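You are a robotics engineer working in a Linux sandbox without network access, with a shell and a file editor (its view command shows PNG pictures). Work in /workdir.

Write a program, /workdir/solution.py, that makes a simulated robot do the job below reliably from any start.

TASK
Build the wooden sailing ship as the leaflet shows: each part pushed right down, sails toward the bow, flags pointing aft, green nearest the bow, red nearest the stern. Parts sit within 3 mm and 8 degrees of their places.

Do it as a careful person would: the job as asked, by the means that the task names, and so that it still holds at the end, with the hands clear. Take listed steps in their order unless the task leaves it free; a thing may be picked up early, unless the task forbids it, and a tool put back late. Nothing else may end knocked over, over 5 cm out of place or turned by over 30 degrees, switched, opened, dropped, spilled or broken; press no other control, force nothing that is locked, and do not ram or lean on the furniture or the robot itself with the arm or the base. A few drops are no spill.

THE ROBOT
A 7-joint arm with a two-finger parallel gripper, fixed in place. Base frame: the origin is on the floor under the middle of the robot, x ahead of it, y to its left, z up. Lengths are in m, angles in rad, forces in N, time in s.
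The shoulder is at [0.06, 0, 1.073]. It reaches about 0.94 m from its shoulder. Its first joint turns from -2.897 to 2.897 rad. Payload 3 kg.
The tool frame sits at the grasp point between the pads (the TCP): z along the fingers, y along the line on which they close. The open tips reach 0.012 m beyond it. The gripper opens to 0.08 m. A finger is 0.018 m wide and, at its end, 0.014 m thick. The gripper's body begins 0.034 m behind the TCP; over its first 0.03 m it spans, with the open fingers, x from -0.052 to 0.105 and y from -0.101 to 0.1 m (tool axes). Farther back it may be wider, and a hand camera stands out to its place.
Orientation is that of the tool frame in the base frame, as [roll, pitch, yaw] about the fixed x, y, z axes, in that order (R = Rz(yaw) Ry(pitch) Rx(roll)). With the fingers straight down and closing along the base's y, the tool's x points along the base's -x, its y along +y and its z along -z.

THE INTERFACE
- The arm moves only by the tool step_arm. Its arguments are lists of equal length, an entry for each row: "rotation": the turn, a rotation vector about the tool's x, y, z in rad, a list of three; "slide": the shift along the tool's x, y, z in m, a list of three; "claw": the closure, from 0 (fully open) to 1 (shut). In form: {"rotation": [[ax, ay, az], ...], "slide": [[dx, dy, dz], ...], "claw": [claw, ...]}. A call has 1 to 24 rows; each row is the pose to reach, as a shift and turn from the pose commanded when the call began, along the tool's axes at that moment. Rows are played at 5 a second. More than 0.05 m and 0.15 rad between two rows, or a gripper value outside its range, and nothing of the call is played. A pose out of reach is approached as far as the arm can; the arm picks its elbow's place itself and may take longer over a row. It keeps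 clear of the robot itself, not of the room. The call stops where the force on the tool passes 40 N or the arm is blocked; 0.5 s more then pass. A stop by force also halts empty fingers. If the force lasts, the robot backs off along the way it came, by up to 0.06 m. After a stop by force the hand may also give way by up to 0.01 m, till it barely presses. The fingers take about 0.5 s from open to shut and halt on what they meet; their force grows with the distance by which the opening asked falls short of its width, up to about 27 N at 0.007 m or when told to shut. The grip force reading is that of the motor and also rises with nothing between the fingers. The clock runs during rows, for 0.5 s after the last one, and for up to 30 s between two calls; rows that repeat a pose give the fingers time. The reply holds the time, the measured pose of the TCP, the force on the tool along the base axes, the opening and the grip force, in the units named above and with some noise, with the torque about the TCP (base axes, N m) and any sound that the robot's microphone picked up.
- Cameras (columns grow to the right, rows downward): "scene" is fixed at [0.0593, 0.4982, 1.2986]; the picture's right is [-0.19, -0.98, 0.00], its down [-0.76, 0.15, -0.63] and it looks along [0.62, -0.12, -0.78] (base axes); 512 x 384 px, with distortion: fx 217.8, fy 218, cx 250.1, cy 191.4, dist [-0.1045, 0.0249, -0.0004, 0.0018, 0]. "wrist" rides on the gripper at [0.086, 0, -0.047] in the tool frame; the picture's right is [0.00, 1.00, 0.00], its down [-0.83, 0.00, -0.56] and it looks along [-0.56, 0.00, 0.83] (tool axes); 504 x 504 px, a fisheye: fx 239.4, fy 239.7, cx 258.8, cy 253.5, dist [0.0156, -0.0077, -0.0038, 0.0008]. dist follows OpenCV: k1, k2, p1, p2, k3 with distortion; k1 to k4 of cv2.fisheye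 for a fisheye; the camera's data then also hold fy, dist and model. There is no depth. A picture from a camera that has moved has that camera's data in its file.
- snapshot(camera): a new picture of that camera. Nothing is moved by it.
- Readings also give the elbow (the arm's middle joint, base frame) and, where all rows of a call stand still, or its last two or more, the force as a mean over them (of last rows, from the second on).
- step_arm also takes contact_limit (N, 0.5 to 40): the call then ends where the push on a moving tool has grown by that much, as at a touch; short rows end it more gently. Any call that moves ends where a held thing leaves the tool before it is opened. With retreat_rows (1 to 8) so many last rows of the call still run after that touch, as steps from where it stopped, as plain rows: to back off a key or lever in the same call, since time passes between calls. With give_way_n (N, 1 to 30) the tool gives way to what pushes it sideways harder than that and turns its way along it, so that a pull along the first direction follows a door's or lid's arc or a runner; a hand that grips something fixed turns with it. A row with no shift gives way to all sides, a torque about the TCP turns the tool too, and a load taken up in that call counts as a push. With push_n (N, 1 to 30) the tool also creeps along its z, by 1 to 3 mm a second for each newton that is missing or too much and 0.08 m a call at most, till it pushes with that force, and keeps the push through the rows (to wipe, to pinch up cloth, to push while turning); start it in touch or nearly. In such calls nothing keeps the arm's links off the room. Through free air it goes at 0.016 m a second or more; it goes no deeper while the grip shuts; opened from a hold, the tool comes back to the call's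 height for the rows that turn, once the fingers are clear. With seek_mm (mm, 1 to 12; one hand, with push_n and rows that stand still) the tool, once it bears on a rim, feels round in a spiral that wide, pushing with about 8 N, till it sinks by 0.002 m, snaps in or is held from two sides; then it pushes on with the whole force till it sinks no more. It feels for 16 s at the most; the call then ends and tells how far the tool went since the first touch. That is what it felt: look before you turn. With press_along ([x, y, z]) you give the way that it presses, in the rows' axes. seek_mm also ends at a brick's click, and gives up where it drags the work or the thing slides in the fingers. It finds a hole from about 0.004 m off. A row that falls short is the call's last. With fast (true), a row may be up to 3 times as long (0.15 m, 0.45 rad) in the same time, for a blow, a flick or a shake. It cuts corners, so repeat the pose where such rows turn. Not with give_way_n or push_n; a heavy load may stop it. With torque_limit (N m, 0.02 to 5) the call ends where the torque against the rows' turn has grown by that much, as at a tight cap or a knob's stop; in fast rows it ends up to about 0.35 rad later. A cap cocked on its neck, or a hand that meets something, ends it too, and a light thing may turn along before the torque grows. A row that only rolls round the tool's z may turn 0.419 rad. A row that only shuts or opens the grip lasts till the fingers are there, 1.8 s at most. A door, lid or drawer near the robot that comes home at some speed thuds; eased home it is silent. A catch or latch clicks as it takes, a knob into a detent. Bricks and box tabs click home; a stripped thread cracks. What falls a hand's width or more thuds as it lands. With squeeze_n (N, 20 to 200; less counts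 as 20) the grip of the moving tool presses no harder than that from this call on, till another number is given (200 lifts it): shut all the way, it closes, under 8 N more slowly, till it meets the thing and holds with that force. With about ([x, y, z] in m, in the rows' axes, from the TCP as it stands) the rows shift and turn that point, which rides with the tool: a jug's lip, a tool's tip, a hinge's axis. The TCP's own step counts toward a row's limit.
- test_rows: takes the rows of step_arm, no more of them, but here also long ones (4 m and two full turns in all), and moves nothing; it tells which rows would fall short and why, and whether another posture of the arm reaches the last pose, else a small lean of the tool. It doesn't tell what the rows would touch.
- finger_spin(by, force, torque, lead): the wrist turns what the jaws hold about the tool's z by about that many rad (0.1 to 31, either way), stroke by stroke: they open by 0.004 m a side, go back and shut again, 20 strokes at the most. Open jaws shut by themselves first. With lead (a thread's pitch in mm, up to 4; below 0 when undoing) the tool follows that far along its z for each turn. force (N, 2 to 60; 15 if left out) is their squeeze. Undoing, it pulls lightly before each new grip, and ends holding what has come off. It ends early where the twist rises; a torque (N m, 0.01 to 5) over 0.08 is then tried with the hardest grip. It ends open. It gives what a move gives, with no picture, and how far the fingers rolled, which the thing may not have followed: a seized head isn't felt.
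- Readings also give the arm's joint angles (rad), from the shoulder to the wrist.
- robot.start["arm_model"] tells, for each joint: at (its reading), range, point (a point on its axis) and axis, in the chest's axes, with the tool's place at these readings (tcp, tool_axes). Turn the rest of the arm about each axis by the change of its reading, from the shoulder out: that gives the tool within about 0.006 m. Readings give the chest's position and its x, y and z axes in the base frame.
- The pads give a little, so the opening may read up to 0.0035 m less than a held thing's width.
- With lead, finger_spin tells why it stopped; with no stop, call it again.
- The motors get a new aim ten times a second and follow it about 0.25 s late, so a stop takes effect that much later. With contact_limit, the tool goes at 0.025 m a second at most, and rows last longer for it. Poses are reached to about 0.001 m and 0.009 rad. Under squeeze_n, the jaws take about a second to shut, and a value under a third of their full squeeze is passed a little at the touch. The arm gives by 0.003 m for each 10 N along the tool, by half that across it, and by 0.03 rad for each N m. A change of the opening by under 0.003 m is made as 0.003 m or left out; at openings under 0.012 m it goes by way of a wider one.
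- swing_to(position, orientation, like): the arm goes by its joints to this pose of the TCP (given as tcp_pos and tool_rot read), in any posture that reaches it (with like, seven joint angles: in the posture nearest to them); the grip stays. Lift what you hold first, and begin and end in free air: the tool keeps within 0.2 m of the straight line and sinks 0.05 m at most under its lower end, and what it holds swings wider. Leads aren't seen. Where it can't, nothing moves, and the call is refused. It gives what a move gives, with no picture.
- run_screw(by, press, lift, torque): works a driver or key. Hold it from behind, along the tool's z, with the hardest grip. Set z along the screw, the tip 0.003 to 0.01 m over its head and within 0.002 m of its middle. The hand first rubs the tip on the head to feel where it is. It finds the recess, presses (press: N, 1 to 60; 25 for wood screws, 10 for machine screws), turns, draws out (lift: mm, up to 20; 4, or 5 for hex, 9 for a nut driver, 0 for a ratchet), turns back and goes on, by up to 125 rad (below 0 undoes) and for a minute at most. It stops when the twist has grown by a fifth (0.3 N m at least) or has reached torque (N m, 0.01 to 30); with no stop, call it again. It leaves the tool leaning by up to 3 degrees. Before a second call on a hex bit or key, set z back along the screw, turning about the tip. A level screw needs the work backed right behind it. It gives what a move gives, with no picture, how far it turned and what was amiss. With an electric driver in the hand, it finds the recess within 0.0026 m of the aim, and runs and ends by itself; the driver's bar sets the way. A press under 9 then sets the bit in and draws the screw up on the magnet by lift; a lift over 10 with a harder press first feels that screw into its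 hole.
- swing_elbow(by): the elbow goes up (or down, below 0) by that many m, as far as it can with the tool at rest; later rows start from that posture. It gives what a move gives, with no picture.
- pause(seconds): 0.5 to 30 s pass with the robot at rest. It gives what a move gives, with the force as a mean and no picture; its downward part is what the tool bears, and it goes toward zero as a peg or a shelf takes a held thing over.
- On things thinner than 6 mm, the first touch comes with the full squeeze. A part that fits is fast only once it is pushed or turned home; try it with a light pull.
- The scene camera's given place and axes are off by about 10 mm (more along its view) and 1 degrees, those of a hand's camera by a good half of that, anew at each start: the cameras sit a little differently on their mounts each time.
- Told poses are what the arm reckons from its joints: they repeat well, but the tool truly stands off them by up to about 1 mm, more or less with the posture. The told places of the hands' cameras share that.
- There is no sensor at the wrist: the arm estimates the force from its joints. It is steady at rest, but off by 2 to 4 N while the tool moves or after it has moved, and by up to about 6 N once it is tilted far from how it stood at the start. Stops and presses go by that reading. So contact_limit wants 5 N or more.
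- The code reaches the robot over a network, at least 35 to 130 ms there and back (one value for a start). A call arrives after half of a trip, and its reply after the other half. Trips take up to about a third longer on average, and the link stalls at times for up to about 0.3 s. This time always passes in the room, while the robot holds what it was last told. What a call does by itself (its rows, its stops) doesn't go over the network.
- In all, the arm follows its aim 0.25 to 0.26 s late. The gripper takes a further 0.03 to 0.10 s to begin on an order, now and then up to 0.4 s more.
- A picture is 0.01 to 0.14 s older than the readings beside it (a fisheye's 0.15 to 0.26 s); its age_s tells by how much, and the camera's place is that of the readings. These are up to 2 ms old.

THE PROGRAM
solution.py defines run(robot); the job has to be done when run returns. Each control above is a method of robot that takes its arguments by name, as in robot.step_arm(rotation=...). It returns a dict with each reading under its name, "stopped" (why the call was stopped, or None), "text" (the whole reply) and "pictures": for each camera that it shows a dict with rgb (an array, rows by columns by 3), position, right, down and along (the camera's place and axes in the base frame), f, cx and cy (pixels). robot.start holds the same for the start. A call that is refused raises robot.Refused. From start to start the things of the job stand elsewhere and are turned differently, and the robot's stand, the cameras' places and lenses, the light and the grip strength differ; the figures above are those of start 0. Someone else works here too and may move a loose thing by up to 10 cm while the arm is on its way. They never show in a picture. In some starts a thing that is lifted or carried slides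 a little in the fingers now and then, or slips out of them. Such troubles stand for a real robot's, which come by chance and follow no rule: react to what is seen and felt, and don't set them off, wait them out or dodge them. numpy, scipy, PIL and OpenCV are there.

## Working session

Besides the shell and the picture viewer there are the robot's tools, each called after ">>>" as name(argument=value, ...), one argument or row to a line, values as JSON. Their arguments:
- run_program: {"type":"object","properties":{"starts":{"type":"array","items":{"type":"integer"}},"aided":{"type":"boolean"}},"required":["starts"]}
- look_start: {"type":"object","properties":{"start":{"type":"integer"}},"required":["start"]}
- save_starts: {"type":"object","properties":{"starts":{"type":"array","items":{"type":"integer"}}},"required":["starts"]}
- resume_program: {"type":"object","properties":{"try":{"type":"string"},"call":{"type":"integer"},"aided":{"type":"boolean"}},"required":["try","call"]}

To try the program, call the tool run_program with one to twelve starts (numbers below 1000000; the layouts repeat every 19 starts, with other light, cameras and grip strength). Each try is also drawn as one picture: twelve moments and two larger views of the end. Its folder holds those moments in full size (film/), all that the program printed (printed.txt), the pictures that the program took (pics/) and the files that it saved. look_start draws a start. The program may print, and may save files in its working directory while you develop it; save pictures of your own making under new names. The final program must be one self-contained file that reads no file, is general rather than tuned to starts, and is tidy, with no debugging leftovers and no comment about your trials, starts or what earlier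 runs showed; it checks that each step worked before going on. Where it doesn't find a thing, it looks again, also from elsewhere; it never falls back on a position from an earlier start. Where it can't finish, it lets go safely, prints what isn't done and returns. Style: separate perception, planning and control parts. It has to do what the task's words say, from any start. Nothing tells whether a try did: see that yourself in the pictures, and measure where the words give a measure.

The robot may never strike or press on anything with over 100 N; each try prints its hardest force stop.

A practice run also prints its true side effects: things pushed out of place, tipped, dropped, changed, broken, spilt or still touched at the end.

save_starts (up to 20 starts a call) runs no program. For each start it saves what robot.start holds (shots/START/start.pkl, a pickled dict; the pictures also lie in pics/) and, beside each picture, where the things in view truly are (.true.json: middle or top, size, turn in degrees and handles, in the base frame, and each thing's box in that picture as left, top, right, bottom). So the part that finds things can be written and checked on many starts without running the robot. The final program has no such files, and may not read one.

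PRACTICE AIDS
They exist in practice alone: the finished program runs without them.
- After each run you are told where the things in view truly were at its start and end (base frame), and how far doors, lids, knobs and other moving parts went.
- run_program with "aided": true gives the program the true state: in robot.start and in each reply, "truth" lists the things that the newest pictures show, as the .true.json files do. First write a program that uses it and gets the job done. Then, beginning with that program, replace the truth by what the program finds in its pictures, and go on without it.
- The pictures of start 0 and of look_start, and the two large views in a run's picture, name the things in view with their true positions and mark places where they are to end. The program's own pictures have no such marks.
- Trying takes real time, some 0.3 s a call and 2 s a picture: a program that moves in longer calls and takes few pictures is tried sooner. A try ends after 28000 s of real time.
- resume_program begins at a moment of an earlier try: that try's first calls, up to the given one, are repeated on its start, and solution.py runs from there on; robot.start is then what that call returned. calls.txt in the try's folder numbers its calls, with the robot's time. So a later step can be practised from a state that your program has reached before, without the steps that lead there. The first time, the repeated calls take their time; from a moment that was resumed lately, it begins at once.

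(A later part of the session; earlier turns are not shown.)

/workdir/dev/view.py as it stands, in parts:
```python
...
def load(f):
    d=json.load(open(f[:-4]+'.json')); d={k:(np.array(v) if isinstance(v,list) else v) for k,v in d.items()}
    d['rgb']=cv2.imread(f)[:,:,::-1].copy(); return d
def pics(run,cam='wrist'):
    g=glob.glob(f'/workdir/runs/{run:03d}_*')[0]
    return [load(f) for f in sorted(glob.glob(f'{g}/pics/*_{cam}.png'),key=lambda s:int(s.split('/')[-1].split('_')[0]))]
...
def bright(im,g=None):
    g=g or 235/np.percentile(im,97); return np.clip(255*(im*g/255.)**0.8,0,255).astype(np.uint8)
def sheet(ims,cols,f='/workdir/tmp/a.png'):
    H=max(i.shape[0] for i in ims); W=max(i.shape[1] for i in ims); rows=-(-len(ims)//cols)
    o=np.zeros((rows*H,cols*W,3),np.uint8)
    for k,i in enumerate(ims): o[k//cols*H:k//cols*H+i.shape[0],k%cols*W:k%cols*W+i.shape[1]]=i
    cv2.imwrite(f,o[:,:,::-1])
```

```bash
cd /workdir; mkdir -p src
cat > src/a_geom.py <<'E'
import itertools

import cv2
import numpy as np
from scipy import ndimage
from scipy.spatial import ConvexHull, cKDTree
from scipy.spatial.transform import Rotation

# =============================================================================
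# Geometry. Poses are 4 x 4 matrices, lengths are in metres.
# =============================================================================

MM = 1e-3
DEG = np.pi / 180
EX, EY, EZ = np.eye(3)
TOOL_DOWN = np.diag([-1.0, 1.0, -1.0])


def unit(v):
    v = np.asarray(v, float)
    return v / (np.linalg.norm(v, axis=-1, keepdims=True) + 1e-12)


def turn(vector):
    return Rotation.from_rotvec(vector).as_matrix()


def turn_vector(matrix):
    return Rotation.from_matrix(matrix).as_rotvec()


def pose(rotation=None, position=(0, 0, 0)):
    T = np.eye(4)
    if rotation is not None:
        T[:3, :3] = rotation
    T[:3, 3] = position
    return T


def inverse(T):
    return pose(T[:3, :3].T, -T[:3, :3].T @ T[:3, 3])


def apply(T, points):
    return np.asarray(points) @ T[:3, :3].T + T[:3, 3]


def shifted(T, offset):
    return pose(T[:3, :3], T[:3, 3] + offset)


def nudged(T, twist, pivot=None):
    """T shifted by twist[:3] and turned by twist[3:] about pivot, all in the outer frame."""
    pivot = T[:3, 3] if pivot is None else pivot
    R = turn(twist[3:])
    return pose(R @ T[:3, :3], R @ (T[:3, 3] - pivot) + pivot + twist[:3])


def gap(A, B):
    """Distance and angle between two poses."""
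    return np.linalg.norm(A[:3, 3] - B[:3, 3]), np.linalg.norm(turn_vector(A[:3, :3].T @ B[:3, :3]))


def between(A, B, share):
    spin = turn_vector(B[:3, :3] @ A[:3, :3].T)
    return nudged(A, share * np.r_[B[:3, 3] - A[:3, 3], spin])


def heading(v):
    return np.arctan2(v[1], v[0])


def level(angle):
    return np.array([np.cos(angle), np.sin(angle), 0.0])


def angle_between(a, b):
    return np.arccos(np.clip(np.sum(unit(a) * unit(b), axis=-1), -1, 1))


def aligning(a, b):
    """The smallest rotation that takes direction a to direction b."""
    axis = np.cross(unit(a), unit(b))
    if np.linalg.norm(axis) < 1e-8:
        axis = np.cross(a, EY if abs(unit(a)[1]) < 0.9 else EX)
    return turn(unit(axis) * angle_between(a, b))


E
cat > src/f_kin.py <<'E'
class Kinematics:
    """Forward and inverse kinematics of the arm, for many poses at once."""

    def __init__(self, start):
        model = start["arm_model"]
        chest = pose(np.array(start["chest axes"]).T, start["chest position"])
        self.zero = np.array(model["at"])
        self.low, self.high = np.array(model["range"]).T
        self.points = apply(chest, model["point"])
        self.axes = unit(np.array(model["axis"]) @ chest[:3, :3].T)
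        axes = Rotation.from_matrix(np.array(model["tool_axes"]).T).as_matrix()
        self.tool = chest @ pose(axes, model["tcp"])
        self.shoulder = self.points[0]

    def forward(self, joints):
        """Tool poses, and the points and axes of the joints, for rows of joint angles."""
        count = len(joints)
        R, t = np.tile(np.eye(3), (count, 1, 1)), np.zeros((count, 3))
        points, axes = np.empty((count, 7, 3)), np.empty((count, 7, 3))
        for j in range(7):
            points[:, j], axes[:, j] = R @ self.points[j] + t, R @ self.axes[j]
            K = np.cross(np.eye(3), self.axes[j])
            angle = (joints[:, j] - self.zero[j])[:, None, None]
            R = R @ (np.eye(3) + np.sin(angle) * K + (1 - np.cos(angle)) * (K @ K))
            t = points[:, j] - R @ self.points[j]
        tools = np.tile(np.eye(4), (count, 1, 1))
        tools[:, :3, :3], tools[:, :3, 3] = R @ self.tool[:3, :3], R @ self.tool[:3, 3] + t
        return tools, points, axes

    def natural(self, targets):
        """A rough elbow-up posture for each target."""
        wrist = targets[:, :3, 3] - 0.2 * targets[:, :3, 2] - self.shoulder
        azimuth = np.arctan2(wrist[:, 1], wrist[:, 0])
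        joints = np.tile([0.0, 0.3, 0.0, 1.8, 0.0, 1.2, 0.0], (len(targets), 1))
        R = targets[:, :3, :3]
        yaw = np.arctan2(-R[:, 1, 0] - R[:, 0, 1], R[:, 1, 1] - R[:, 0, 0])
        middle = (self.low[6] + self.high[6]) / 2
        joints[:, 0] = azimuth
        joints[:, 6] = (azimuth - yaw - middle + np.pi) % (2 * np.pi) - np.pi + middle
        return joints

    def solve(self, targets, seeds=None, margin=0.1, steps=45):
        """Joint angles for the targets, and whether each is reached with that margin to the joints' ends."""
        targets = np.asarray(targets)
        rest = self.natural(targets)
        low, high = self.low + margin, self.high - margin
        low[3] = max(low[3], 0.55 + margin)
        q = np.clip(rest if seeds is None else np.broadcast_to(seeds, rest.shape), low, high)
        for step in range(steps + 1):
            tools, points, axes = self.forward(q)
            spin = turn_vector(targets[:, :3, :3] @ tools[:, :3, :3].transpose(0, 2, 1))
            error = np.concatenate([targets[:, :3, 3] - tools[:, :3, 3], 0.3 * spin], 1)
            if step == steps:
                break
            J = np.concatenate([np.cross(axes, tools[:, None, :3, 3] - points), 0.3 * axes], 2).transpose(0, 2, 1)
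            wish = np.zeros_like(q)
            if step < steps - 10:
                wish[:, 2] = -0.2 * q[:, 2]
                wish += np.maximum(low + 0.3 - q, 0) * 0.4 - np.maximum(q - high + 0.3, 0) * 0.4
            free = np.ones_like(q)
            for _ in range(2):
                Jf = J * free[:, None]
                rhs = error - (Jf @ wish[..., None])[..., 0]
                gain = np.linalg.solve(Jf @ Jf.transpose(0, 2, 1) + 3e-4 * np.eye(6), rhs[..., None])
                move = (Jf.transpose(0, 2, 1) @ gain)[..., 0] + wish * free
                free = free * ~(((q <= low) & (move < 0)) | ((q >= high) & (move > 0)))
            move *= np.minimum(1, 0.4 / (np.abs(move).max(1, keepdims=True) + 1e-9))
            q = np.clip(q + move, low, high)
        return q, np.linalg.norm(error, axis=1) < 1.5 * MM


E
cat > dev/t_kin.py <<'E'
exec(open('/workdir/src/a_geom.py').read()); exec(open('/workdir/src/f_kin.py').read())
import pickle,json,time
st=pickle.load(open('/workdir/shots/6/start.pkl','rb')); K=Kinematics(st)
print(K.forward(np.array([[0.199, 0.635, 0.044, 1.417, -0.129, 0.803, 0.3]]))[0].round(4))
for z in (0.75,0.83,0.95,1.05):
  out=[]
  for tilt in (-45,-20,0,15,30,45,60):
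    rs=np.arange(0.25,1.1,0.01)
    T=np.array([pose(turn(-EY*tilt*DEG)@TOOL_DOWN,(r+0.06,0,z)) for r in rs]); t=time.time()
    q,ok=K.solve(T,margin=0.05); out.append((tilt,round(rs[ok].min(),2),round(rs[ok].max(),2)))
  print(z,[tuple(map(float,o)) for o in out],time.time()-t)
for s in range(19):
    seen={}
    for k in (s,s+19):
      for c in ['scene','wrist']:
        for t in json.load(open(f'/workdir/shots/{k}/pics/000_{c}.true.json'))['things']: seen[(t['name'],tuple(np.round(t['centre'],2)))]=t
    r=sorted([(round(float(np.hypot(t['centre'][0]-.06,t['centre'][1])),2),t['name']) for t in seen.values()])
    h=[t for t in seen.values() if t['name']=='ship hull'][0]
    print(s,len(seen),r[0],r[-4:],'hull',[round(float(np.linalg.norm(np.array(h['centre'][:2])+a*level(h['yaw']*DEG)[:2]-[.06,0])),2) for a in (-.19,.09)])
E
python3 dev/t_kin.py
```

```text
[[[-9.5580e-01 -6.6000e-03  2.9390e-01  8.1680e-01]
  [-6.7000e-03  1.0000e+00  7.0000e-04  1.7110e-01]
  [-2.9390e-01 -1.3000e-03 -9.5580e-01  1.0008e+00]
  [ 0.0000e+00  0.0000e+00  0.0000e+00  1.0000e+00]]]
0.75 [(-45.0, 0.25, 0.62), (-20.0, 0.25, 0.72), (0.0, 0.25, 0.79), (15.0, 0.33, 0.84), (30.0, 0.52, 0.87), (45.0, 0.7, 0.88), (60.0, 0.82, 0.87)] 0.07477116584777832
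0.83 [(-45.0, 0.25, 0.63), (-20.0, 0.25, 0.73), (0.0, 0.32, 0.8), (15.0, 0.27, 0.85), (30.0, 0.43, 0.89), (45.0, 0.65, 0.91), (60.0, 0.81, 0.9)] 0.07149362564086914
0.95 [(-45.0, 0.25, 0.63), (-20.0, 0.25, 0.72), (0.0, 0.26, 0.8), (15.0, 0.32, 0.85), (30.0, 0.28, 0.89), (45.0, 0.31, 0.92), (60.0, 0.75, 0.93)] 0.07019472122192383
1.05 [(-45.0, 0.25, 0.61), (-20.0, 0.25, 0.7), (0.0, 0.25, 0.78), (15.0, 0.26, 0.84), (30.0, 0.33, 0.89), (45.0, 0.34, 0.92), (60.0, 0.31, 0.94)] 0.10867691040039062
0 16 (0.45, 'model cannon') [(0.72, 'ship hull'), (0.76, 'topmast'), (0.82, 'short mast'), (0.85, 'long mast')] hull [0.7, 0.75]
1 16 (0.34, 'small sail') [(0.71, 'large sail'), (0.77, 'ship helm'), (0.82, 'short mast'), (0.85, 'long mast')] hull [0.7, 0.62]
2 16 (0.36, 'small sail') [(0.75, 'topmast'), (0.76, 'ship helm'), (0.78, 'short mast'), (0.83, 'long mast')] hull [0.67, 0.61]
3 17 (0.38, 'ship helm') [(0.67, 'topmast'), (0.73, 'large sail'), (0.75, 'short mast'), (0.79, 'long mast')] hull [0.68, 0.59]
4 16 (0.39, 'small sail') [(0.71, 'large sail'), (0.71, 'topmast'), (0.77, 'short mast'), (0.81, 'long mast')] hull [0.64, 0.61]
5 16 (0.37, 'small sail') [(0.69, 'large sail'), (0.7, 'ship helm'), (0.79, 'short mast'), (0.82, 'long mast')] hull [0.63, 0.56]
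6 16 (0.44, 'topmast') [(0.79, 'large sail'), (0.83, 'large sail'), (0.89, 'long mast'), (0.89, 'short mast')] hull [0.71, 0.62]
7 16 (0.44, 'ship helm') [(0.76, 'topmast'), (0.77, 'short mast'), (0.8, 'long mast'), (0.88, 'model cannon')] hull [0.68, 0.67]
8 17 (0.36, 'model cannon') [(0.68, 'short mast'), (0.71, 'short mast'), (0.72, 'topmast'), (0.74, 'long mast')] hull [0.64, 0.58]
9 16 (0.37, 'model cannon') [(0.68, 'large sail'), (0.68, 'ship hull'), (0.81, 'short mast'), (0.86, 'long mast')] hull [0.72, 0.69]
10 16 (0.45, 'small sail') [(0.82, 'model cannon'), (0.82, 'short mast'), (0.83, 'topmast'), (0.84, 'long mast')] hull [0.7, 0.66]
11 16 (0.41, 'model cannon') [(0.7, 'topmast'), (0.73, 'model cannon'), (0.74, 'short mast'), (0.78, 'long mast')] hull [0.69, 0.67]
12 16 (0.47, 'model cannon') [(0.74, 'topmast'), (0.76, 'large sail'), (0.83, 'short mast'), (0.85, 'long mast')] hull [0.77, 0.7]
13 16 (0.36, 'lifeboat') [(0.62, 'large sail'), (0.64, 'ship hull'), (0.68, 'short mast'), (0.72, 'long mast')] hull [0.67, 0.65]
14 16 (0.52, 'model cannon') [(0.78, 'topmast'), (0.8, 'ship helm'), (0.87, 'short mast'), (0.88, 'long mast')] hull [0.74, 0.71]
15 16 (0.34, 'small sail') [(0.69, 'large sail'), (0.69, 'topmast'), (0.7, 'short mast'), (0.74, 'long mast')] hull [0.6, 0.57]
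16 16 (0.45, 'model cannon') [(0.74, 'short mast'), (0.76, 'long mast'), (0.8, 'ship cabin'), (0.8, 'topmast')] hull [0.69, 0.74]
17 16 (0.43, 'red flag') [(0.8, 'model cannon'), (0.82, 'short mast'), (0.85, 'long mast'), (0.87, 'topmast')] hull [0.72, 0.68]
18 16 (0.42, 'model cannon') [(0.71, 'large sail'), (0.8, 'short mast'), (0.81, 'topmast'), (0.83, 'long mast')] hull [0.73, 0.65]
```

```bash
cd /workdir; cat > src/c_cam.py <<'E'
# =============================================================================
# Perception: pictures
# =============================================================================

class View:
    """A picture of the hand's fisheye camera, with the tool's pose and opening at that moment."""

    mount_error = np.eye(4)

    def __init__(self, picture, tool, opening):
        axes = np.array([picture["right"], picture["down"], picture["along"]], float).T
        self.told = pose(Rotation.from_matrix(axes).as_matrix(), picture["position"])
        self.tool, self.opening = tool, opening
        self.focal = np.array([picture["f"], picture["fy"]], np.float32)
        self.centre = np.array([picture["cx"], picture["cy"]], np.float32)
        self.dist = np.array(picture["dist"], np.float32)
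        self.rgb = np.asarray(picture["rgb"])

    @property
    def camera(self):
        return self.told @ View.mount_error

    def pixels(self, local):
        """Pixel of points that are given in the camera's own frame."""
        radius = np.sqrt(local[..., 0] ** 2 + local[..., 1] ** 2) + 1e-9
        angle = np.arctan2(radius, local[..., 2])
        square, k = angle * angle, self.dist
        scale = angle * (1 + square * (k[0] + square * (k[1] + square * (k[2] + square * k[3])))) / radius
        return local[..., :2] * scale[..., None] * self.focal + self.centre

    def project(self, points):
        return self.pixels(apply(inverse(self.camera).astype(points.dtype), points))


def sample(image, pixels):
    """Values of an image between its pixels; zero outside of it."""
    flat = pixels.reshape(-1, 2).astype(np.float32)
    padded = np.resize(flat, (len(flat) // 1024 + 1, 1024, 2))
    values = cv2.remap(image, padded, None, cv2.INTER_LINEAR)
    return values.reshape((-1,) + image.shape[2:])[:len(flat)].reshape(pixels.shape[:-1] + image.shape[2:])


E
cat > dev/e2.py <<'E'
class Arm:
    def __init__(self, robot):
        self.robot, self.kin = robot, Kinematics(robot.start)
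        self.note(robot.start); self.aim=self.tool; self.claw=0.0; self.views=[]
    def note(self,r):
        self.reply=r
        self.tool=pose(Rotation.from_euler('xyz',r['tool_rot']).as_matrix(),r['tcp_pos'])
        self.joints=np.array(r['joint angles']); self.opening=r['gripper_width']; self.force=np.array(r['force'])
        if 'truth' in r: self.truth=r['truth']
        return r
    def play(self,poses,**kw):
        for k in range(0,len(poses),24):
            rel=[inverse(self.aim)@T for T in poses[k:k+24]]
            r=self.note(self.robot.step_arm(rotation=[turn_vector(T[:3,:3]).tolist() for T in rel],slide=[T[:3,3].tolist() for T in rel],claw=[self.claw]*len(rel),**kw))
            self.aim=poses[k:k+24][-1]
            d,a=gap(self.aim,self.tool)
            if r['stopped'] or (d>0.006 or a>0.04):
                print('SHORT',round(d,4),round(a,3),r['stopped'],self.joints)
                if r['stopped'] or k+24>=len(poses): self.aim=self.tool; return False
        return True
    def line(self,T,step=0.045,hold=0,**kw):
        d,a=gap(self.aim,T); n=int(max(d/step,a/0.14))+1
        return self.play([between(self.aim,T,(k+1)/n) for k in range(n)]+[T]*hold,**kw)
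    def go(self,T,hold=2,zmin=0):
        q,ok=self.kin.solve([T])
        if not ok[0]: print('no ik'); return False
        s=np.linspace(0,1,80)[:,None]
        P=self.kin.forward(self.joints+(q[0]-self.joints)*s)[0]
        for i in range(80):
            P[i,2,3]=max(P[i,2,3],min(self.aim[2,3],T[2,3]))
        P[-1]=T; rows=[]; last=self.aim
        for i in range(1,80):
            if i==79: rows.append(T); break
            d,a=gap(last,P[i+1])
            if d>0.047 or a>0.142: rows.append(P[i]); last=P[i]
        return self.play(rows+[T]*hold)
    def look(self,tag=None):
        r=self.note(self.robot.snapshot(camera='wrist'))
        self.views.append(dict(pic=r['pictures']['wrist'],tool=self.tool,opening=self.opening,tag=tag,joints=self.joints,truth=r.get('truth')))
        return View(r['pictures']['wrist'],self.tool,self.opening)
    def save(self):
        import pickle
        pickle.dump(dict(views=self.views,start={k:v for k,v in self.robot.start.items()}),open('views.pkl','wb'))
CAM=pose(Rotation.from_matrix(np.array([[0,1,0],[-0.8275,0,-0.5615],[-0.5615,0,0.8275]]).T).as_matrix(),(0.086,0,-0.047))
def tool_at(cam,yaw,tilt):
    R=turn(EZ*yaw)@turn(-EY*tilt)@TOOL_DOWN
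    return pose(R,np.array(cam)-R@CAM[:3,3])
def aimed(t,yaw,elev,d):
    al=level(yaw)*np.cos(elev)-EZ*np.sin(elev)
    return tool_at(np.array(t)-al*d,yaw,55.84*DEG-elev)
E
cat > dev/e3.py <<'E'
def find_edge(views):
    res=0.01; xs=np.arange(-0.5,1.1,res); ys=np.arange(-0.7,1.1,res)
    G=np.stack(list(np.meshgrid(xs,ys,indexing='ij'))+[np.full((len(xs),len(ys)),0.74)],-1)
    best=None
    ang=np.arange(-60,121,1.0)*DEG; off=np.arange(0.2,0.7,0.005); al=np.linspace(-.45,.45,46)
    n=np.stack([np.cos(ang),np.sin(ang),0*ang],-1); t=np.cross(EZ,n)
    P=n[:,None,None]*off[None,:,None,None]+t[:,None,None]*al[None,None,:,None]+0.74*EZ
    S=0
    for v in views:
        g=v.rgb.min(2).astype(np.float32); g=np.minimum(g/np.percentile(g,90),0.6)
        b=sample(g,v.project(P)).mean(-1)
        S=S+b[:,4:]-b[:,:-4]
    i,j=np.unravel_index(S.argmax(),S.shape)
    return ang[i],off[j+2]
def run(robot):
    a=Arm(robot); V=[]
    az=heading(a.tool[:3,3]); azs=[0,40,80] if az<40*DEG else [80,40,0]
    for z in azs:
        a.go(tool_at(level(z*DEG)*0.42+EZ*1.13,z*DEG,-12*DEG)); V.append(a.look('over'))
    ang,off=find_edge(V); print('edge',ang/DEG,off)
    n=level(ang); t=np.cross(EZ,n)
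    hull=[x for v in a.views for x in (v['truth'] or []) if x['name']=='ship hull'][0]
    hc=np.array(hull['centre']); s0=hc@t; print('hull',s0,hc@n-off)
    side=1 if a.tool[:3,3]@t>s0 else -1
    for depth,z,tilt in [(-0.04,0.97,0),(0.11,1.02,-10),(0.26,1.02,-10)]:
        for s in np.linspace(0.48,-0.48,7)*side:
            c=n*(off+depth)+t*(s+s0); r=c-[0.06,0,0]; c=c-unit(r)*max(0,np.linalg.norm(r)-0.68)
            yaw=ang+np.clip(heading(c)-ang,-0.5,0.5)*0.5
            if a.go(tool_at(c+EZ*z,yaw,tilt*DEG)): a.look('survey')
        side=-side
    ax=level(hull['yaw']*DEG)
    for k,(yaw,el,s) in enumerate([(-90,65,-0.05),(-45,75,0),(0,56,-0.05),(0,80,0.02),(45,75,-0.1),(90,65,-0.03),(135,60,-0.03),(180,55,-0.03)]):
        if a.go(aimed(hc+ax*s+EZ*0.025,ang+yaw*DEG,el*DEG,0.19)): a.look('calib')
    a.save()
E
cat src/a_geom.py src/c_cam.py src/f_kin.py dev/e2.py dev/e3.py > solution.py
```

```text
(no output)
```

>>> run_program(
  starts=[0,3],
  aided=true,
)

```text
start 0: the program crashed; ended at 2 s after 2 calls; force stops 0; side effects: none; picture: runs/007_start0/film.png
truly, at the start (base frame, m): ship hull middle [0.642, 0.427, 0.791], turned -41.0 degrees; ship cabin middle [0.364, 0.34, 0.759], turned 2.0 degrees; ship helm middle [0.425, 0.28, 0.759], turned -10.0 degrees; lifeboat middle [0.599, 0.156, 0.748], turned 35.0 degrees; model cannon middle [0.268, 0.394, 0.751], turned 77.0 degrees; model cannon middle [0.716, -0.063, 0.751], turned 5.0 degrees; short mast middle [0.446, 0.719, 0.803], turned -63.0 degrees; large sail middle [0.235, 0.64, 0.784], turned -35.0 degrees; topmast middle [0.475, 0.234, 0.783], turned -21.0 degrees; small sail middle [0.587, 0.169, 0.756], turned 80.0 degrees; red flag middle [0.614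, 0.308, 0.758], turned -151.0 degrees; long mast middle [0.424, 0.764, 0.813], turned -63.0 degrees; large sail middle [0.28, 0.609, 0.784], turned -35.0 degrees; topmast middle [0.796, 0.197, 0.783], turned 24.0 degrees; small sail middle [0.716, 0.06, 0.779], turned -45.0 degrees; yellow flag middle [0.428, 0.418, 0.758], turned 174.0 degrees
truly, at the end (base frame, m): ship hull middle [0.642, 0.427, 0.791], turned -41.0 degrees; ship cabin middle [0.364, 0.34, 0.759], turned 2.0 degrees; ship helm middle [0.425, 0.28, 0.759], turned -10.0 degrees; lifeboat middle [0.599, 0.156, 0.748], turned 35.0 degrees; model cannon middle [0.268, 0.394, 0.751], turned 77.0 degrees; model cannon middle [0.716, -0.063, 0.751], turned 5.0 degrees; short mast middle [0.446, 0.719, 0.803], turned -63.0 degrees; large sail middle [0.235, 0.64, 0.784], turned -35.0 degrees; topmast middle [0.475, 0.234, 0.783], turned -21.0 degrees; small sail middle [0.587, 0.169, 0.756], turned 80.0 degrees; red flag middle [0.614, 0.308, 0.758], turned -151.0 degrees; long mast middle [0.424, 0.764, 0.813], turned -63.0 degrees; large sail middle [0.28, 0.609, 0.784], turned -35.0 degrees; topmast middle [0.796, 0.197, 0.783], turned 24.0 degrees; small sail middle [0.716, 0.06, 0.779], turned -45.0 degrees; yellow flag middle [0.428, 0.418, 0.758], turned 174.0 degrees
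Traceback (most recent call last):
  File "solution.py", line 270, in run
    a.go(tool_at(level(z*DEG)*0.42+EZ*1.13,z*DEG,-12*DEG)); V.append(a.look('over'))
                                                                     ~~~~~~^^^^^^^^
  File "solution.py", line 239, in look
    r=self.note(self.robot.snapshot(camera='wrist'))
  File "solution.py", line 208, in note
    self.tool=pose(Rotation.from_euler('xyz',r['tool_rot']).as_matrix(),r['tcp_pos'])
                                             ~^^^^^^^^^^^^
KeyError: 'tool_rot'

start 3: the program crashed; ended at 2 s after 2 calls; force stops 0; side effects: none; picture: runs/007_start3/film.png
truly, at the start (base frame, m): ship hull middle [0.649, 0.155, 0.791], turned -90.0 degrees; ship cabin middle [0.465, 0.342, 0.759], turned 171.0 degrees; ship helm middle [0.438, 0.036, 0.759], turned -22.0 degrees; lifeboat middle [0.569, 0.372, 0.748], turned 81.0 degrees; model cannon middle [0.401, 0.316, 0.751], turned -24.0 degrees; model cannon middle [0.541, 0.16, 0.751], turned 44.0 degrees; short mast middle [0.629, 0.492, 0.803], turned -90.0 degrees; large sail middle [0.468, 0.604, 0.747], turned 83.0 degrees; topmast middle [0.562, 0.227, 0.783], turned -132.0 degrees; small sail middle [0.448, -0.064, 0.748], turned 115.0 degrees; red flag middle [0.463, 0.123, 0.758], turned 145.0 degrees; long mast middle [0.629, 0.542, 0.813], turned -90.0 degrees; large sail middle [0.447, 0.524, 0.757], turned -94.0 degrees; topmast middle [0.707, -0.185, 0.783], turned 172.0 degrees; small sail middle [0.509, -0.14, 0.779], turned -93.0 degrees; yellow flag middle [0.515, 0.095, 0.758], turned 144.0 degrees
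truly, at the end (base frame, m): ship hull middle [0.649, 0.155, 0.791], turned -90.0 degrees; ship cabin middle [0.465, 0.342, 0.759], turned 171.0 degrees; ship helm middle [0.438, 0.036, 0.759], turned -22.0 degrees; lifeboat middle [0.569, 0.372, 0.748], turned 81.0 degrees; model cannon middle [0.401, 0.316, 0.751], turned -24.0 degrees; model cannon middle [0.541, 0.16, 0.751], turned 44.0 degrees; short mast middle [0.629, 0.492, 0.803], turned -90.0 degrees; large sail middle [0.468, 0.604, 0.747], turned 83.0 degrees; topmast middle [0.562, 0.227, 0.783], turned -132.0 degrees; small sail middle [0.448, -0.064, 0.748], turned 115.0 degrees; red flag middle [0.463, 0.123, 0.758], turned 145.0 degrees; long mast middle [0.629, 0.542, 0.813], turned -90.0 degrees; large sail middle [0.447, 0.524, 0.757], turned -94.0 degrees; topmast middle [0.707, -0.185, 0.783], turned 172.0 degrees; small sail middle [0.509, -0.14, 0.779], turned -93.0 degrees; yellow flag middle [0.515, 0.095, 0.758], turned 144.0 degrees
Traceback (most recent call last):
  File "solution.py", line 270, in run
    a.go(tool_at(level(z*DEG)*0.42+EZ*1.13,z*DEG,-12*DEG)); V.append(a.look('over'))
                                                                     ~~~~~~^^^^^^^^
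  File "solution.py", line 239, in look
    r=self.note(self.robot.snapshot(camera='wrist'))
  File "solution.py", line 208, in note
    self.tool=pose(Rotation.from_euler('xyz',r['tool_rot']).as_matrix(),r['tcp_pos'])
                                             ~^^^^^^^^^^^^
KeyError: 'tool_rot'
```

```bash
ls /workdir/runs/006* /workdir/runs/007*
```

```text
/workdir/runs/007_start0:
calls.txt
film
film.png
pics
printed.txt
solution.py

/workdir/runs/007_start3:
calls.txt
film
film.png
pics
printed.txt
solution.pyls: cannot access '/workdir/runs/006*': No such file or directory
```

```bash
cd /workdir; python3 - <<'E'
s=open('dev/e2.py').read()
s=s.replace("r=self.note(self.robot.snapshot(camera='wrist'))","r=self.robot.snapshot(camera='wrist'); self.truth=r.get('truth')")
open('dev/e2.py','w').write(s)
import pickle,numpy as np
from scipy.spatial.transform import Rotation as R
for k in (0,1,2,3,20,21):
    p=pickle.load(open(f'shots/{k}/start.pkl','rb')); w=p['pictures']['wrist']; M=R.from_euler('xyz',p['tool_rot']).as_matrix()
    print((M.T@(w['position']-p['tcp_pos'])).round(4),(M.T@w['along']).round(4),(M.T@w['right']).round(4),w['dist'],w['cy'])
E
cat src/a_geom.py src/c_cam.py src/f_kin.py dev/e2.py dev/e3.py > solution.py
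```

```text
[ 0.0857 -0.0002 -0.0473] [-5.615e-01 -3.000e-04  8.275e-01] [8.e-04 1.e+00 9.e-04] [ 0.0156 -0.0077 -0.0038  0.0008] 253.5
[ 0.0852 -0.0001 -0.0477] [-5.625e-01 -4.000e-04  8.268e-01] [0.001  1.     0.0011] [ 0.0156 -0.0077 -0.0038  0.0008] 253.5
[ 0.0857  0.0006 -0.0476] [-0.5603 -0.0012  0.8282] [4.0e-04 1.0e+00 1.7e-03] [ 0.0156 -0.0077 -0.0038  0.0008] 253.5
[ 0.0866  0.     -0.0473] [-5.624e-01  5.000e-04  8.269e-01] [1.5e-03 1.0e+00 4.0e-04] [ 0.0156 -0.0077 -0.0038  0.0008] 253.5
[ 0.0856  0.0004 -0.0476] [-5.628e-01  7.000e-04  8.266e-01] [ 9.e-04  1.e+00 -2.e-04] [ 0.0156 -0.0077 -0.0038  0.0008] 253.5
[ 0.0857  0.0003 -0.0473] [-5.628e-01  2.000e-04  8.266e-01] [7.e-04 1.e+00 3.e-04] [ 0.0156 -0.0077 -0.0038  0.0008] 253.5
```

>>> run_program(
  starts=[3,9],
  aided=true,
)

```text
start 3: the program ran to its end; ended at 71 s after 64 calls; force stops 0; side effects: none; picture: runs/008_start3/film.png
truly, at the start (base frame, m): ship hull middle [0.649, 0.155, 0.791], turned -90.0 degrees; ship cabin middle [0.465, 0.342, 0.759], turned 171.0 degrees; ship helm middle [0.438, 0.036, 0.759], turned -22.0 degrees; lifeboat middle [0.569, 0.372, 0.748], turned 81.0 degrees; model cannon middle [0.401, 0.316, 0.751], turned -24.0 degrees; model cannon middle [0.541, 0.16, 0.751], turned 44.0 degrees; short mast middle [0.629, 0.492, 0.803], turned -90.0 degrees; large sail middle [0.468, 0.604, 0.747], turned 83.0 degrees; topmast middle [0.562, 0.227, 0.783], turned -132.0 degrees; small sail middle [0.448, -0.064, 0.748], turned 115.0 degrees; red flag middle [0.463, 0.123, 0.758], turned 145.0 degrees; long mast middle [0.629, 0.542, 0.813], turned -90.0 degrees; large sail middle [0.447, 0.524, 0.757], turned -94.0 degrees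; topmast middle [0.707, -0.185, 0.783], turned 172.0 degrees; small sail middle [0.509, -0.14, 0.779], turned -93.0 degrees; yellow flag middle [0.515, 0.095, 0.758], turned 144.0 degrees
truly, at the end (base frame, m): ship hull middle [0.649, 0.155, 0.791], turned -90.0 degrees; ship cabin middle [0.465, 0.342, 0.759], turned 171.0 degrees; ship helm middle [0.438, 0.036, 0.759], turned -22.0 degrees; lifeboat middle [0.569, 0.372, 0.748], turned 81.0 degrees; model cannon middle [0.401, 0.316, 0.751], turned -24.0 degrees; model cannon middle [0.541, 0.16, 0.751], turned 44.0 degrees; short mast middle [0.629, 0.492, 0.803], turned -90.0 degrees; large sail middle [0.468, 0.604, 0.747], turned 83.0 degrees; topmast middle [0.562, 0.227, 0.783], turned -132.0 degrees; small sail middle [0.448, -0.064, 0.748], turned 115.0 degrees; red flag middle [0.463, 0.123, 0.758], turned 145.0 degrees; long mast middle [0.629, 0.542, 0.813], turned -90.0 degrees; large sail middle [0.447, 0.524, 0.757], turned -94.0 degrees; topmast middle [0.707, -0.185, 0.783], turned 172.0 degrees; small sail middle [0.509, -0.14, 0.779], turned -93.0 degrees; yellow flag middle [0.515, 0.095, 0.758], turned 144.0 degrees
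edge 0.0 0.37500000000000017
hull 0.155 0.27399999999999985

start 9: the program ran to its end; ended at 75 s after 64 calls; force stops 0; side effects: none; picture: runs/008_start9/film.png
truly, at the start (base frame, m): ship hull middle [0.467, 0.549, 0.791], turned 146.0 degrees; ship cabin middle [0.176, 0.455, 0.759], turned -58.0 degrees; ship helm middle [0.285, 0.566, 0.759], turned 21.0 degrees; lifeboat middle [0.266, 0.335, 0.748], turned 73.0 degrees; model cannon middle [0.52, 0.306, 0.751], turned 93.0 degrees; model cannon middle [0.354, 0.223, 0.751], turned 113.0 degrees; short mast middle [0.197, 0.8, 0.803], turned -75.0 degrees; large sail middle [-0.008, 0.661, 0.761], turned 173.0 degrees; topmast middle [0.325, 0.494, 0.783], turned 12.0 degrees; small sail middle [0.42, 0.231, 0.748], turned -111.0 degrees; red flag middle [0.324, 0.292, 0.758], turned -81.0 degrees; long mast middle [0.185, 0.848, 0.813], turned -75.0 degrees; large sail middle [0.088, 0.678, 0.784], turned -34.0 degrees; topmast middle [0.468, 0.129, 0.783], turned -122.0 degrees; small sail middle [0.61, 0.254, 0.748], turned -129.0 degrees; yellow flag middle [0.244, 0.496, 0.758], turned -64.0 degrees
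truly, at the end (base frame, m): ship hull middle [0.467, 0.549, 0.791], turned 146.0 degrees; ship cabin middle [0.176, 0.455, 0.759], turned -58.0 degrees; ship helm middle [0.285, 0.566, 0.759], turned 21.0 degrees; lifeboat middle [0.266, 0.335, 0.748], turned 73.0 degrees; model cannon middle [0.52, 0.306, 0.751], turned 93.0 degrees; model cannon middle [0.354, 0.223, 0.751], turned 113.0 degrees; short mast middle [0.197, 0.8, 0.803], turned -75.0 degrees; large sail middle [-0.008, 0.661, 0.761], turned 173.0 degrees; topmast middle [0.325, 0.494, 0.783], turned 12.0 degrees; small sail middle [0.42, 0.231, 0.748], turned -111.0 degrees; red flag middle [0.324, 0.292, 0.758], turned -81.0 degrees; long mast middle [0.185, 0.848, 0.813], turned -75.0 degrees; large sail middle [0.088, 0.678, 0.784], turned -34.0 degrees; topmast middle [0.468, 0.129, 0.783], turned -122.0 degrees; small sail middle [0.61, 0.254, 0.748], turned -129.0 degrees; yellow flag middle [0.244, 0.496, 0.758], turned -64.0 degrees
edge 44.0 0.38000000000000017
hull 0.07051209138156779 0.33729913214013946
```

```bash
ls /workdir/runs/ /workdir/runs/009*
```

```text
/workdir/runs/:
002_start6
003_start6
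004_start6
005_start6
007_start0
007_start3
008_start3
008_start9ls: cannot access '/workdir/runs/009*': No such file or directory
```

```bash
cd /workdir; ls runs/008_start3 . ; find / -name "views.pkl" 2>/dev/null; cd dev; python3 -c "
from view import *
P=pics(8)
sheet([P[i]['rgb'] for i in (2,6,8,13,16,20)],3)"
```

```text
.:
dev
pics
runs
shots
solution.py
src
start0
tmp

runs/008_start3:
calls.txt
film
film.png
pics
printed.txt
solution.py
views.pkl
/workdir/runs/008_start3/views.pkl
/workdir/runs/008_start9/views.pkl
```

View /workdir/tmp/a.png

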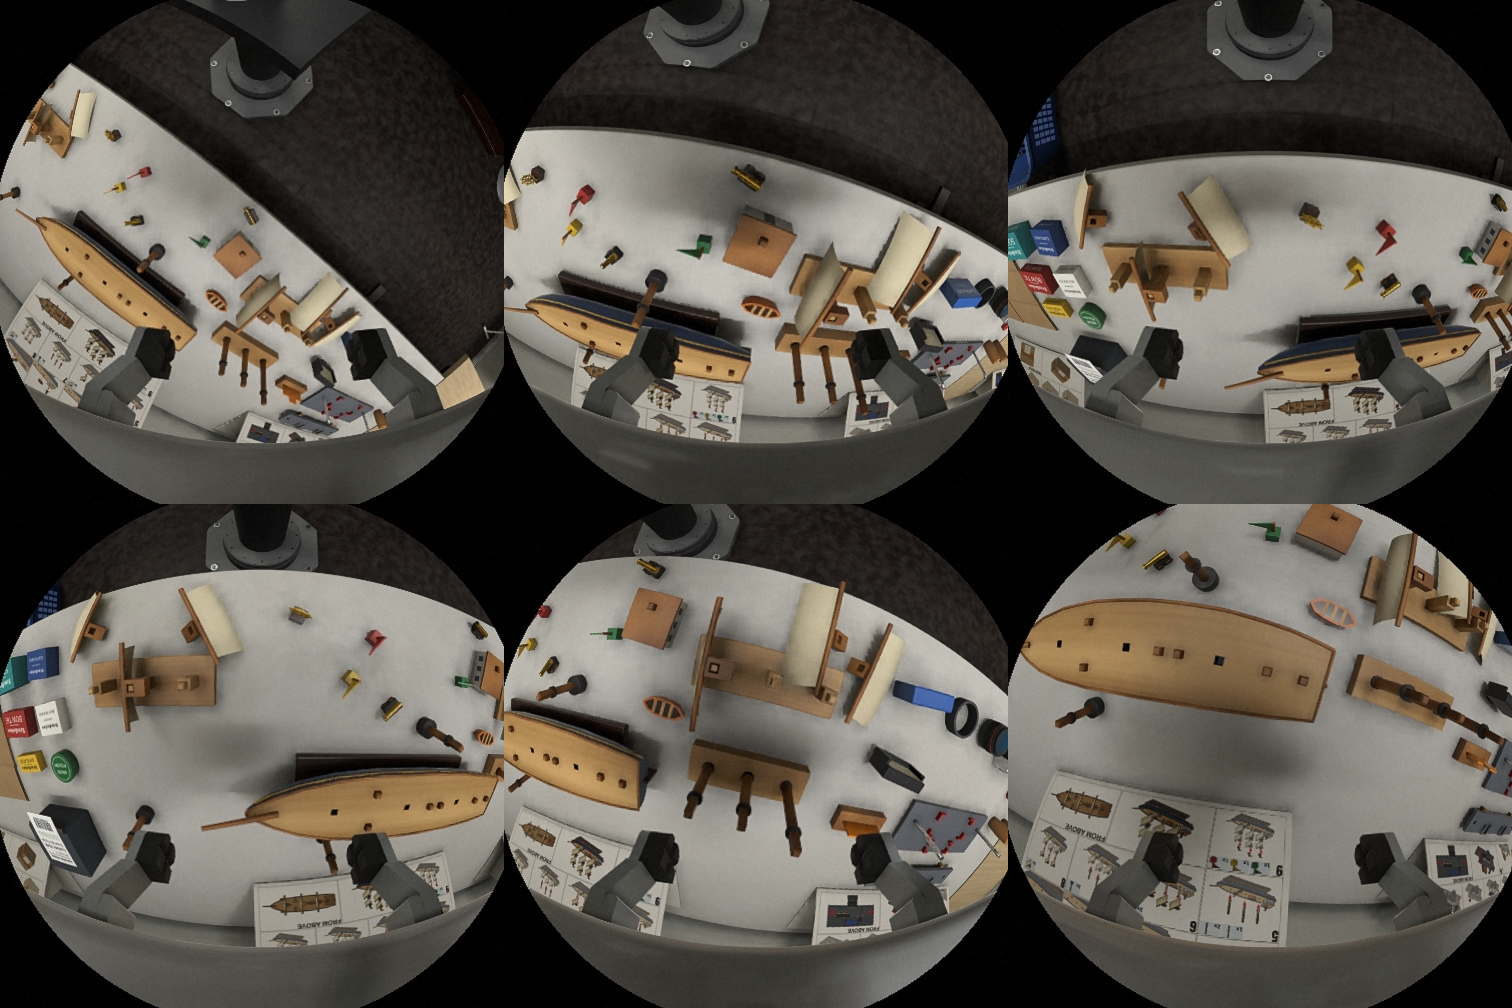

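```bash
cd /workdir
cat > src/b_shape.py <<'E'
# =============================================================================
# Shapes: every thing is a union of convex solids
# =============================================================================

class Solid:
    """A convex solid, lofted through rings of corner points that are given in mm."""

    def __init__(self, rings, material, outlined=True, mark=False):
        rings = np.asarray(rings, float) * MM
        self.material, self.outlined, self.mark = material, outlined, mark
        self.corners = rings.reshape(-1, 3)
        index = np.arange(len(self.corners)).reshape(rings.shape[:2])
        following = np.roll(index, -1, 1)
        sides = np.stack([index[:-1], following[:-1], following[1:], index[1:]], -1).reshape(-1, 4)
        self.faces = [index[0], index[-1], *sides]
        normals, middles = [], []
        for face in self.faces:
            ring = self.corners[face] - self.corners[face].mean(0)
            normal = unit(np.cross(ring, np.roll(ring, -1, 0)).sum(0) / MM ** 2)
            middles.append(self.corners[face].mean(0))
            normals.append(normal * np.sign(normal @ (middles[-1] - self.corners.mean(0))))
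        self.normals = np.array(normals)
        self.offsets = np.sum(self.normals * middles, 1)

    def edges(self):
        """Both ends of each edge and the normals of its two faces."""
        faces_of = {}
        for k, face in enumerate(self.faces):
            for ends in zip(face, np.roll(face, -1)):
                faces_of.setdefault(tuple(sorted(ends)), []).append(k)
        return [(*self.corners[list(ends)], *self.normals[faces]) for ends, faces in faces_of.items()]

    def skin(self, spacing, rng):
        """Points spread over the surface, and their normals."""
        points, normals = [], []
        for face, normal in zip(self.faces, self.normals):
            first, *others = self.corners[face]
            for b, c in zip(others, others[1:]):
                count = int(np.linalg.norm(np.cross(b - first, c - first)) / 2 / spacing ** 2 + rng.random())
                uv = (rng.random(2) + np.outer(np.arange(count), (0.7548777, 0.5698403))) % 1
                uv = np.where(uv.sum(1, keepdims=True) > 1, 1 - uv, uv)
                points.append(first + uv @ np.array([b - first, c - first]))
                normals.append(np.tile(normal, (count, 1)))
        return np.concatenate(points), np.concatenate(normals)


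def rectangle(x0, x1, y0, y1, z):
    return [(x0, y0, z), (x1, y0, z), (x1, y1, z), (x0, y1, z)]


def box(x, y, z, material, **options):
    """A box; each extent is a pair of ends, or a width about zero."""
    (x0, x1), (y0, y1), (z0, z1) = [e if np.ndim(e) else (-e / 2, e / 2) for e in (x, y, z)]
    return Solid([rectangle(x0, x1, y0, y1, z0), rectangle(x0, x1, y0, y1, z1)], material, **options)


def peg(x, y, widths, heights, material, **options):
    """An upright square bar with these widths at these heights."""
    rings = [rectangle(x - w / 2, x + w / 2, y - w / 2, y + w / 2, z) for w, z in zip(widths, heights)]
    return Solid(rings, material, **options)


def rod(a, b, radius, material, end_radius=None, sides=12, **options):
    axis = unit(np.subtract(b, a))
    u = unit(np.cross(axis, EX if abs(axis[0]) < 0.9 else EY))
    angles = np.arange(sides) * 2 * np.pi / sides
    circle = (np.outer(np.cos(angles), u) + np.outer(np.sin(angles), np.cross(axis, u))) * (1 + 1.6 / sides ** 2)
    return Solid([a + radius * circle, b + (end_radius or radius) * circle], material, **options)


def mirrored(half, z):
    """A level ring from its port half."""
    return [(x, y, z) for x, y in half] + [(x, -y, z) for x, y in half[::-1] if y > 0]


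class Shape:
    """Solids with points along their edges and on their surface. Marks (holes, windows) are only seen."""

    def __init__(self, solids, spacing=1.5 * MM):
        self.solids, self.spacing = solids, spacing
        bulk = [s for s in solids if not s.mark]
        self.normals = np.concatenate([s.normals for s in bulk]).astype(np.float32)
        self.offsets = np.concatenate([s.offsets for s in bulk]).astype(np.float32)
        self.firsts = np.cumsum([0] + [len(s.offsets) for s in bulk[:-1]])
        self.corners = np.concatenate([s.corners for s in bulk])
        self.middle = (self.corners.min(0) + self.corners.max(0)) / 2
        self.radius = np.linalg.norm(self.corners - self.middle, axis=1).max()
        self._sample_edges()
        self._sample_skin()

    def _sample_edges(self):
        rows = []
        for solid in self.solids:
            for a, b, left, right in solid.edges() if solid.outlined else []:
                length = np.linalg.norm(b - a)
                if length > 0.8 * MM:
                    count = max(1, int(length / self.spacing + 0.37))
                    rows += [(a + (b - a) * (k + 0.5) / count, unit(b - a), left, right) for k in range(count)]
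        rows = np.array(rows).reshape(-1, 4, 3)
        self.edge_points, self.edge_tangents, self.edge_left, self.edge_right = rows.transpose(1, 0, 2)
        self.edge_sharp = np.sum(self.edge_left * self.edge_right, 1) < 0.6

    def _sample_skin(self):
        rng = np.random.default_rng(0)
        skins = [s.skin(self.spacing, rng) for s in self.solids]
        points, normals = (np.concatenate(x) for x in zip(*skins))
        materials = np.repeat([s.material for s in self.solids], [len(p) for p, _ in skins])
        outside = self.clearance(points + 0.1 * MM * normals) > 0
        for solid in self.solids:
            if solid.mark:
                under = (points @ solid.normals.T - solid.offsets).max(1) < 0.3 * MM
                outside &= ~under | (materials == solid.material)
        order = rng.permutation(np.flatnonzero(outside))
        self.skin_points, self.skin_normals, self.skin_materials = points[order], normals[order], materials[order]

    def clearance(self, points):
        """A lower bound of each point's distance to the shape; negative inside."""
        heights = self.normals @ points.astype(np.float32).T - self.offsets[:, None]
        return np.maximum.reduceat(heights, self.firsts).min(0)

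    def hides(self, eye, points, grow=0.0):
        """Whether the shape, grown by so much, stands between the eye and each point."""
        rays = eye - points
        share = np.clip(np.sum((self.middle - points) * rays, 1) / np.sum(rays * rays, 1), 0, 1)
        near = np.linalg.norm(points + share[:, None] * rays - self.middle, axis=1) < self.radius + 2 * abs(grow)
        hidden = np.zeros(len(points), bool)
        if near.any():
            start = self.normals @ points[near].astype(np.float32).T - self.offsets[:, None] - np.float32(grow)
            rate = self.normals @ rays[near].astype(np.float32).T
            rate[rate == 0] = 1e-9
            crossing = -start / rate
            enter = np.maximum.reduceat(np.where(rate < 0, crossing, 0), self.firsts)
            leave = np.minimum.reduceat(np.where(rate > 0, crossing, 1), self.firsts)
            hidden[near] = (np.maximum(enter, 0) < np.minimum(leave, 1)).any(0)
        return hidden


class Body:
    """A shape at a pose."""

    def __init__(self, shape, at):
        self.shape, self.pose = shape, at

    @property
    def middle(self):
        return apply(self.pose, self.shape.middle)

    @property
    def skin(self):
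        return apply(self.pose, self.shape.skin_points)

    def clearance(self, points):
        return self.shape.clearance(apply(inverse(self.pose), points))

    def hides(self, eye, points, grow=0.0):
        back = inverse(self.pose)
        return self.shape.hides(apply(back, eye), apply(back, points), grow)


E
cat > dev/common.py <<'E'
import pickle,glob,sys,time,json
sys.path.insert(0,'/workdir/dev')
for f in ['a_geom','b_shape','c_cam']: exec(open(f'/workdir/src/{f}.py').read())
import view as vw
CAM=pose(Rotation.from_matrix(np.array([[0,1,0],[-0.8275,0,-0.5615],[-0.5615,0,0.8275]]).T).as_matrix(),(0.086,0,-0.047))
def loadv(run,start):
    d=pickle.load(open(f'/workdir/runs/{run:03d}_start{start}/views.pkl','rb')); out=[]
    for x in d['views']:
        v=View(x['pic'],x['tool'],x['opening']); v.tag=x['tag']; v.truth=x.get('truth'); v.joints=x['joints']; out.append(v)
    return out
def loadp(run):
    out=[]
    for p in vw.pics(run)[1:]:
        v=View(p,None,0.08); v.tool=v.told@inverse(CAM); out.append(v)
    return out
def truths(V):
    seen={}
    for v in V:
        for t in v.truth or []: seen[(t['name'],tuple(t['centre']))]=t
    return list(seen.values())
def ortho(v,T,w,h,res):
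    a,b=np.meshgrid((np.arange(int(w/res))+.5)*res-w/2,h/2-(np.arange(int(h/res))+.5)*res)
    uv=v.project(apply(T,np.stack([a,b,0*a],-1))).astype(np.float32)
    return cv2.remap(v.rgb,uv,None,cv2.INTER_CUBIC)
def crop(v,c,size,n,pts=(),up=EZ):
    """pinhole crop looking at c; pts: list of (points,color)"""
    e=v.camera[:3,3]; a=unit(c-e); r=unit(np.cross(a,up if abs(a@up)<0.995 else v.camera[:3,1])); u=np.cross(r,a)
    im=vw.bright(ortho(v,pose(np.array([r,u,-a]).T,c),size,size,size/n*0.9999)).copy(); D=np.linalg.norm(c-e)
    for P,col in pts:
        Q=P-e; k=D/(Q@a)*n/size
        for x,y in zip(Q@r*k+n/2-.5,-(Q@u)*k+n/2-.5):
            if abs(x)<1e4 and abs(y)<1e4: cv2.circle(im,(int(x*16),int(y*16)),12,col,-1,cv2.LINE_AA,4)
    return im
E
cd dev; python3 -c "
from common import *
V=loadv(8,3)
for v in V[::4]:
    M=inverse(v.tool)@v.told; print((M[:3,3]*1e3).round(2),(turn_vector(M[:3,:3]@CAM[:3,:3].T)*1e3).round(1),v.opening)
V=loadv(8,9)
for v in V[::8]:
    M=inverse(v.tool)@v.told; print((M[:3,3]*1e3).round(2),(turn_vector(M[:3,:3]@CAM[:3,:3].T)*1e3).round(1),v.opening)
"
```

```text
[ 86.25  -0.11 -47.56] [0.8 0.2 0.6] 0.08
[ 86.39   0.19 -47.8 ] [-0.3 -0.9  0.4] 0.08
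[ 86.31  -0.26 -47.6 ] [ 0.6 -0.7 -1.1] 0.08
[ 85.99  -0.18 -47.4 ] [ 0.1 -0.4 -0.6] 0.08
[ 8.624e+01  1.000e-02 -4.758e+01] [ 0.6 -0.1 -0.2] 0.08
[ 8.631e+01 -2.000e-02 -4.751e+01] [1.2 0.5 0.6] 0.08
[ 85.8   -0.38 -47.43] [ 0.7 -2.1 -1.6] 0.08
[ 86.34   0.16 -47.38] [-0.  -0.8  0.7] 0.08
[ 85.56   0.67 -47.69] [-0.7  0.1  0. ] 0.08
[ 85.29   0.58 -47.7 ] [ 0.3 -0.6  0.7] 0.08
[ 85.37  -0.11 -47.89] [-0.3 -0.7 -0.4] 0.08
[ 85.97   0.37 -47.53] [ 0.1 -1.2 -0.6] 0.08
```

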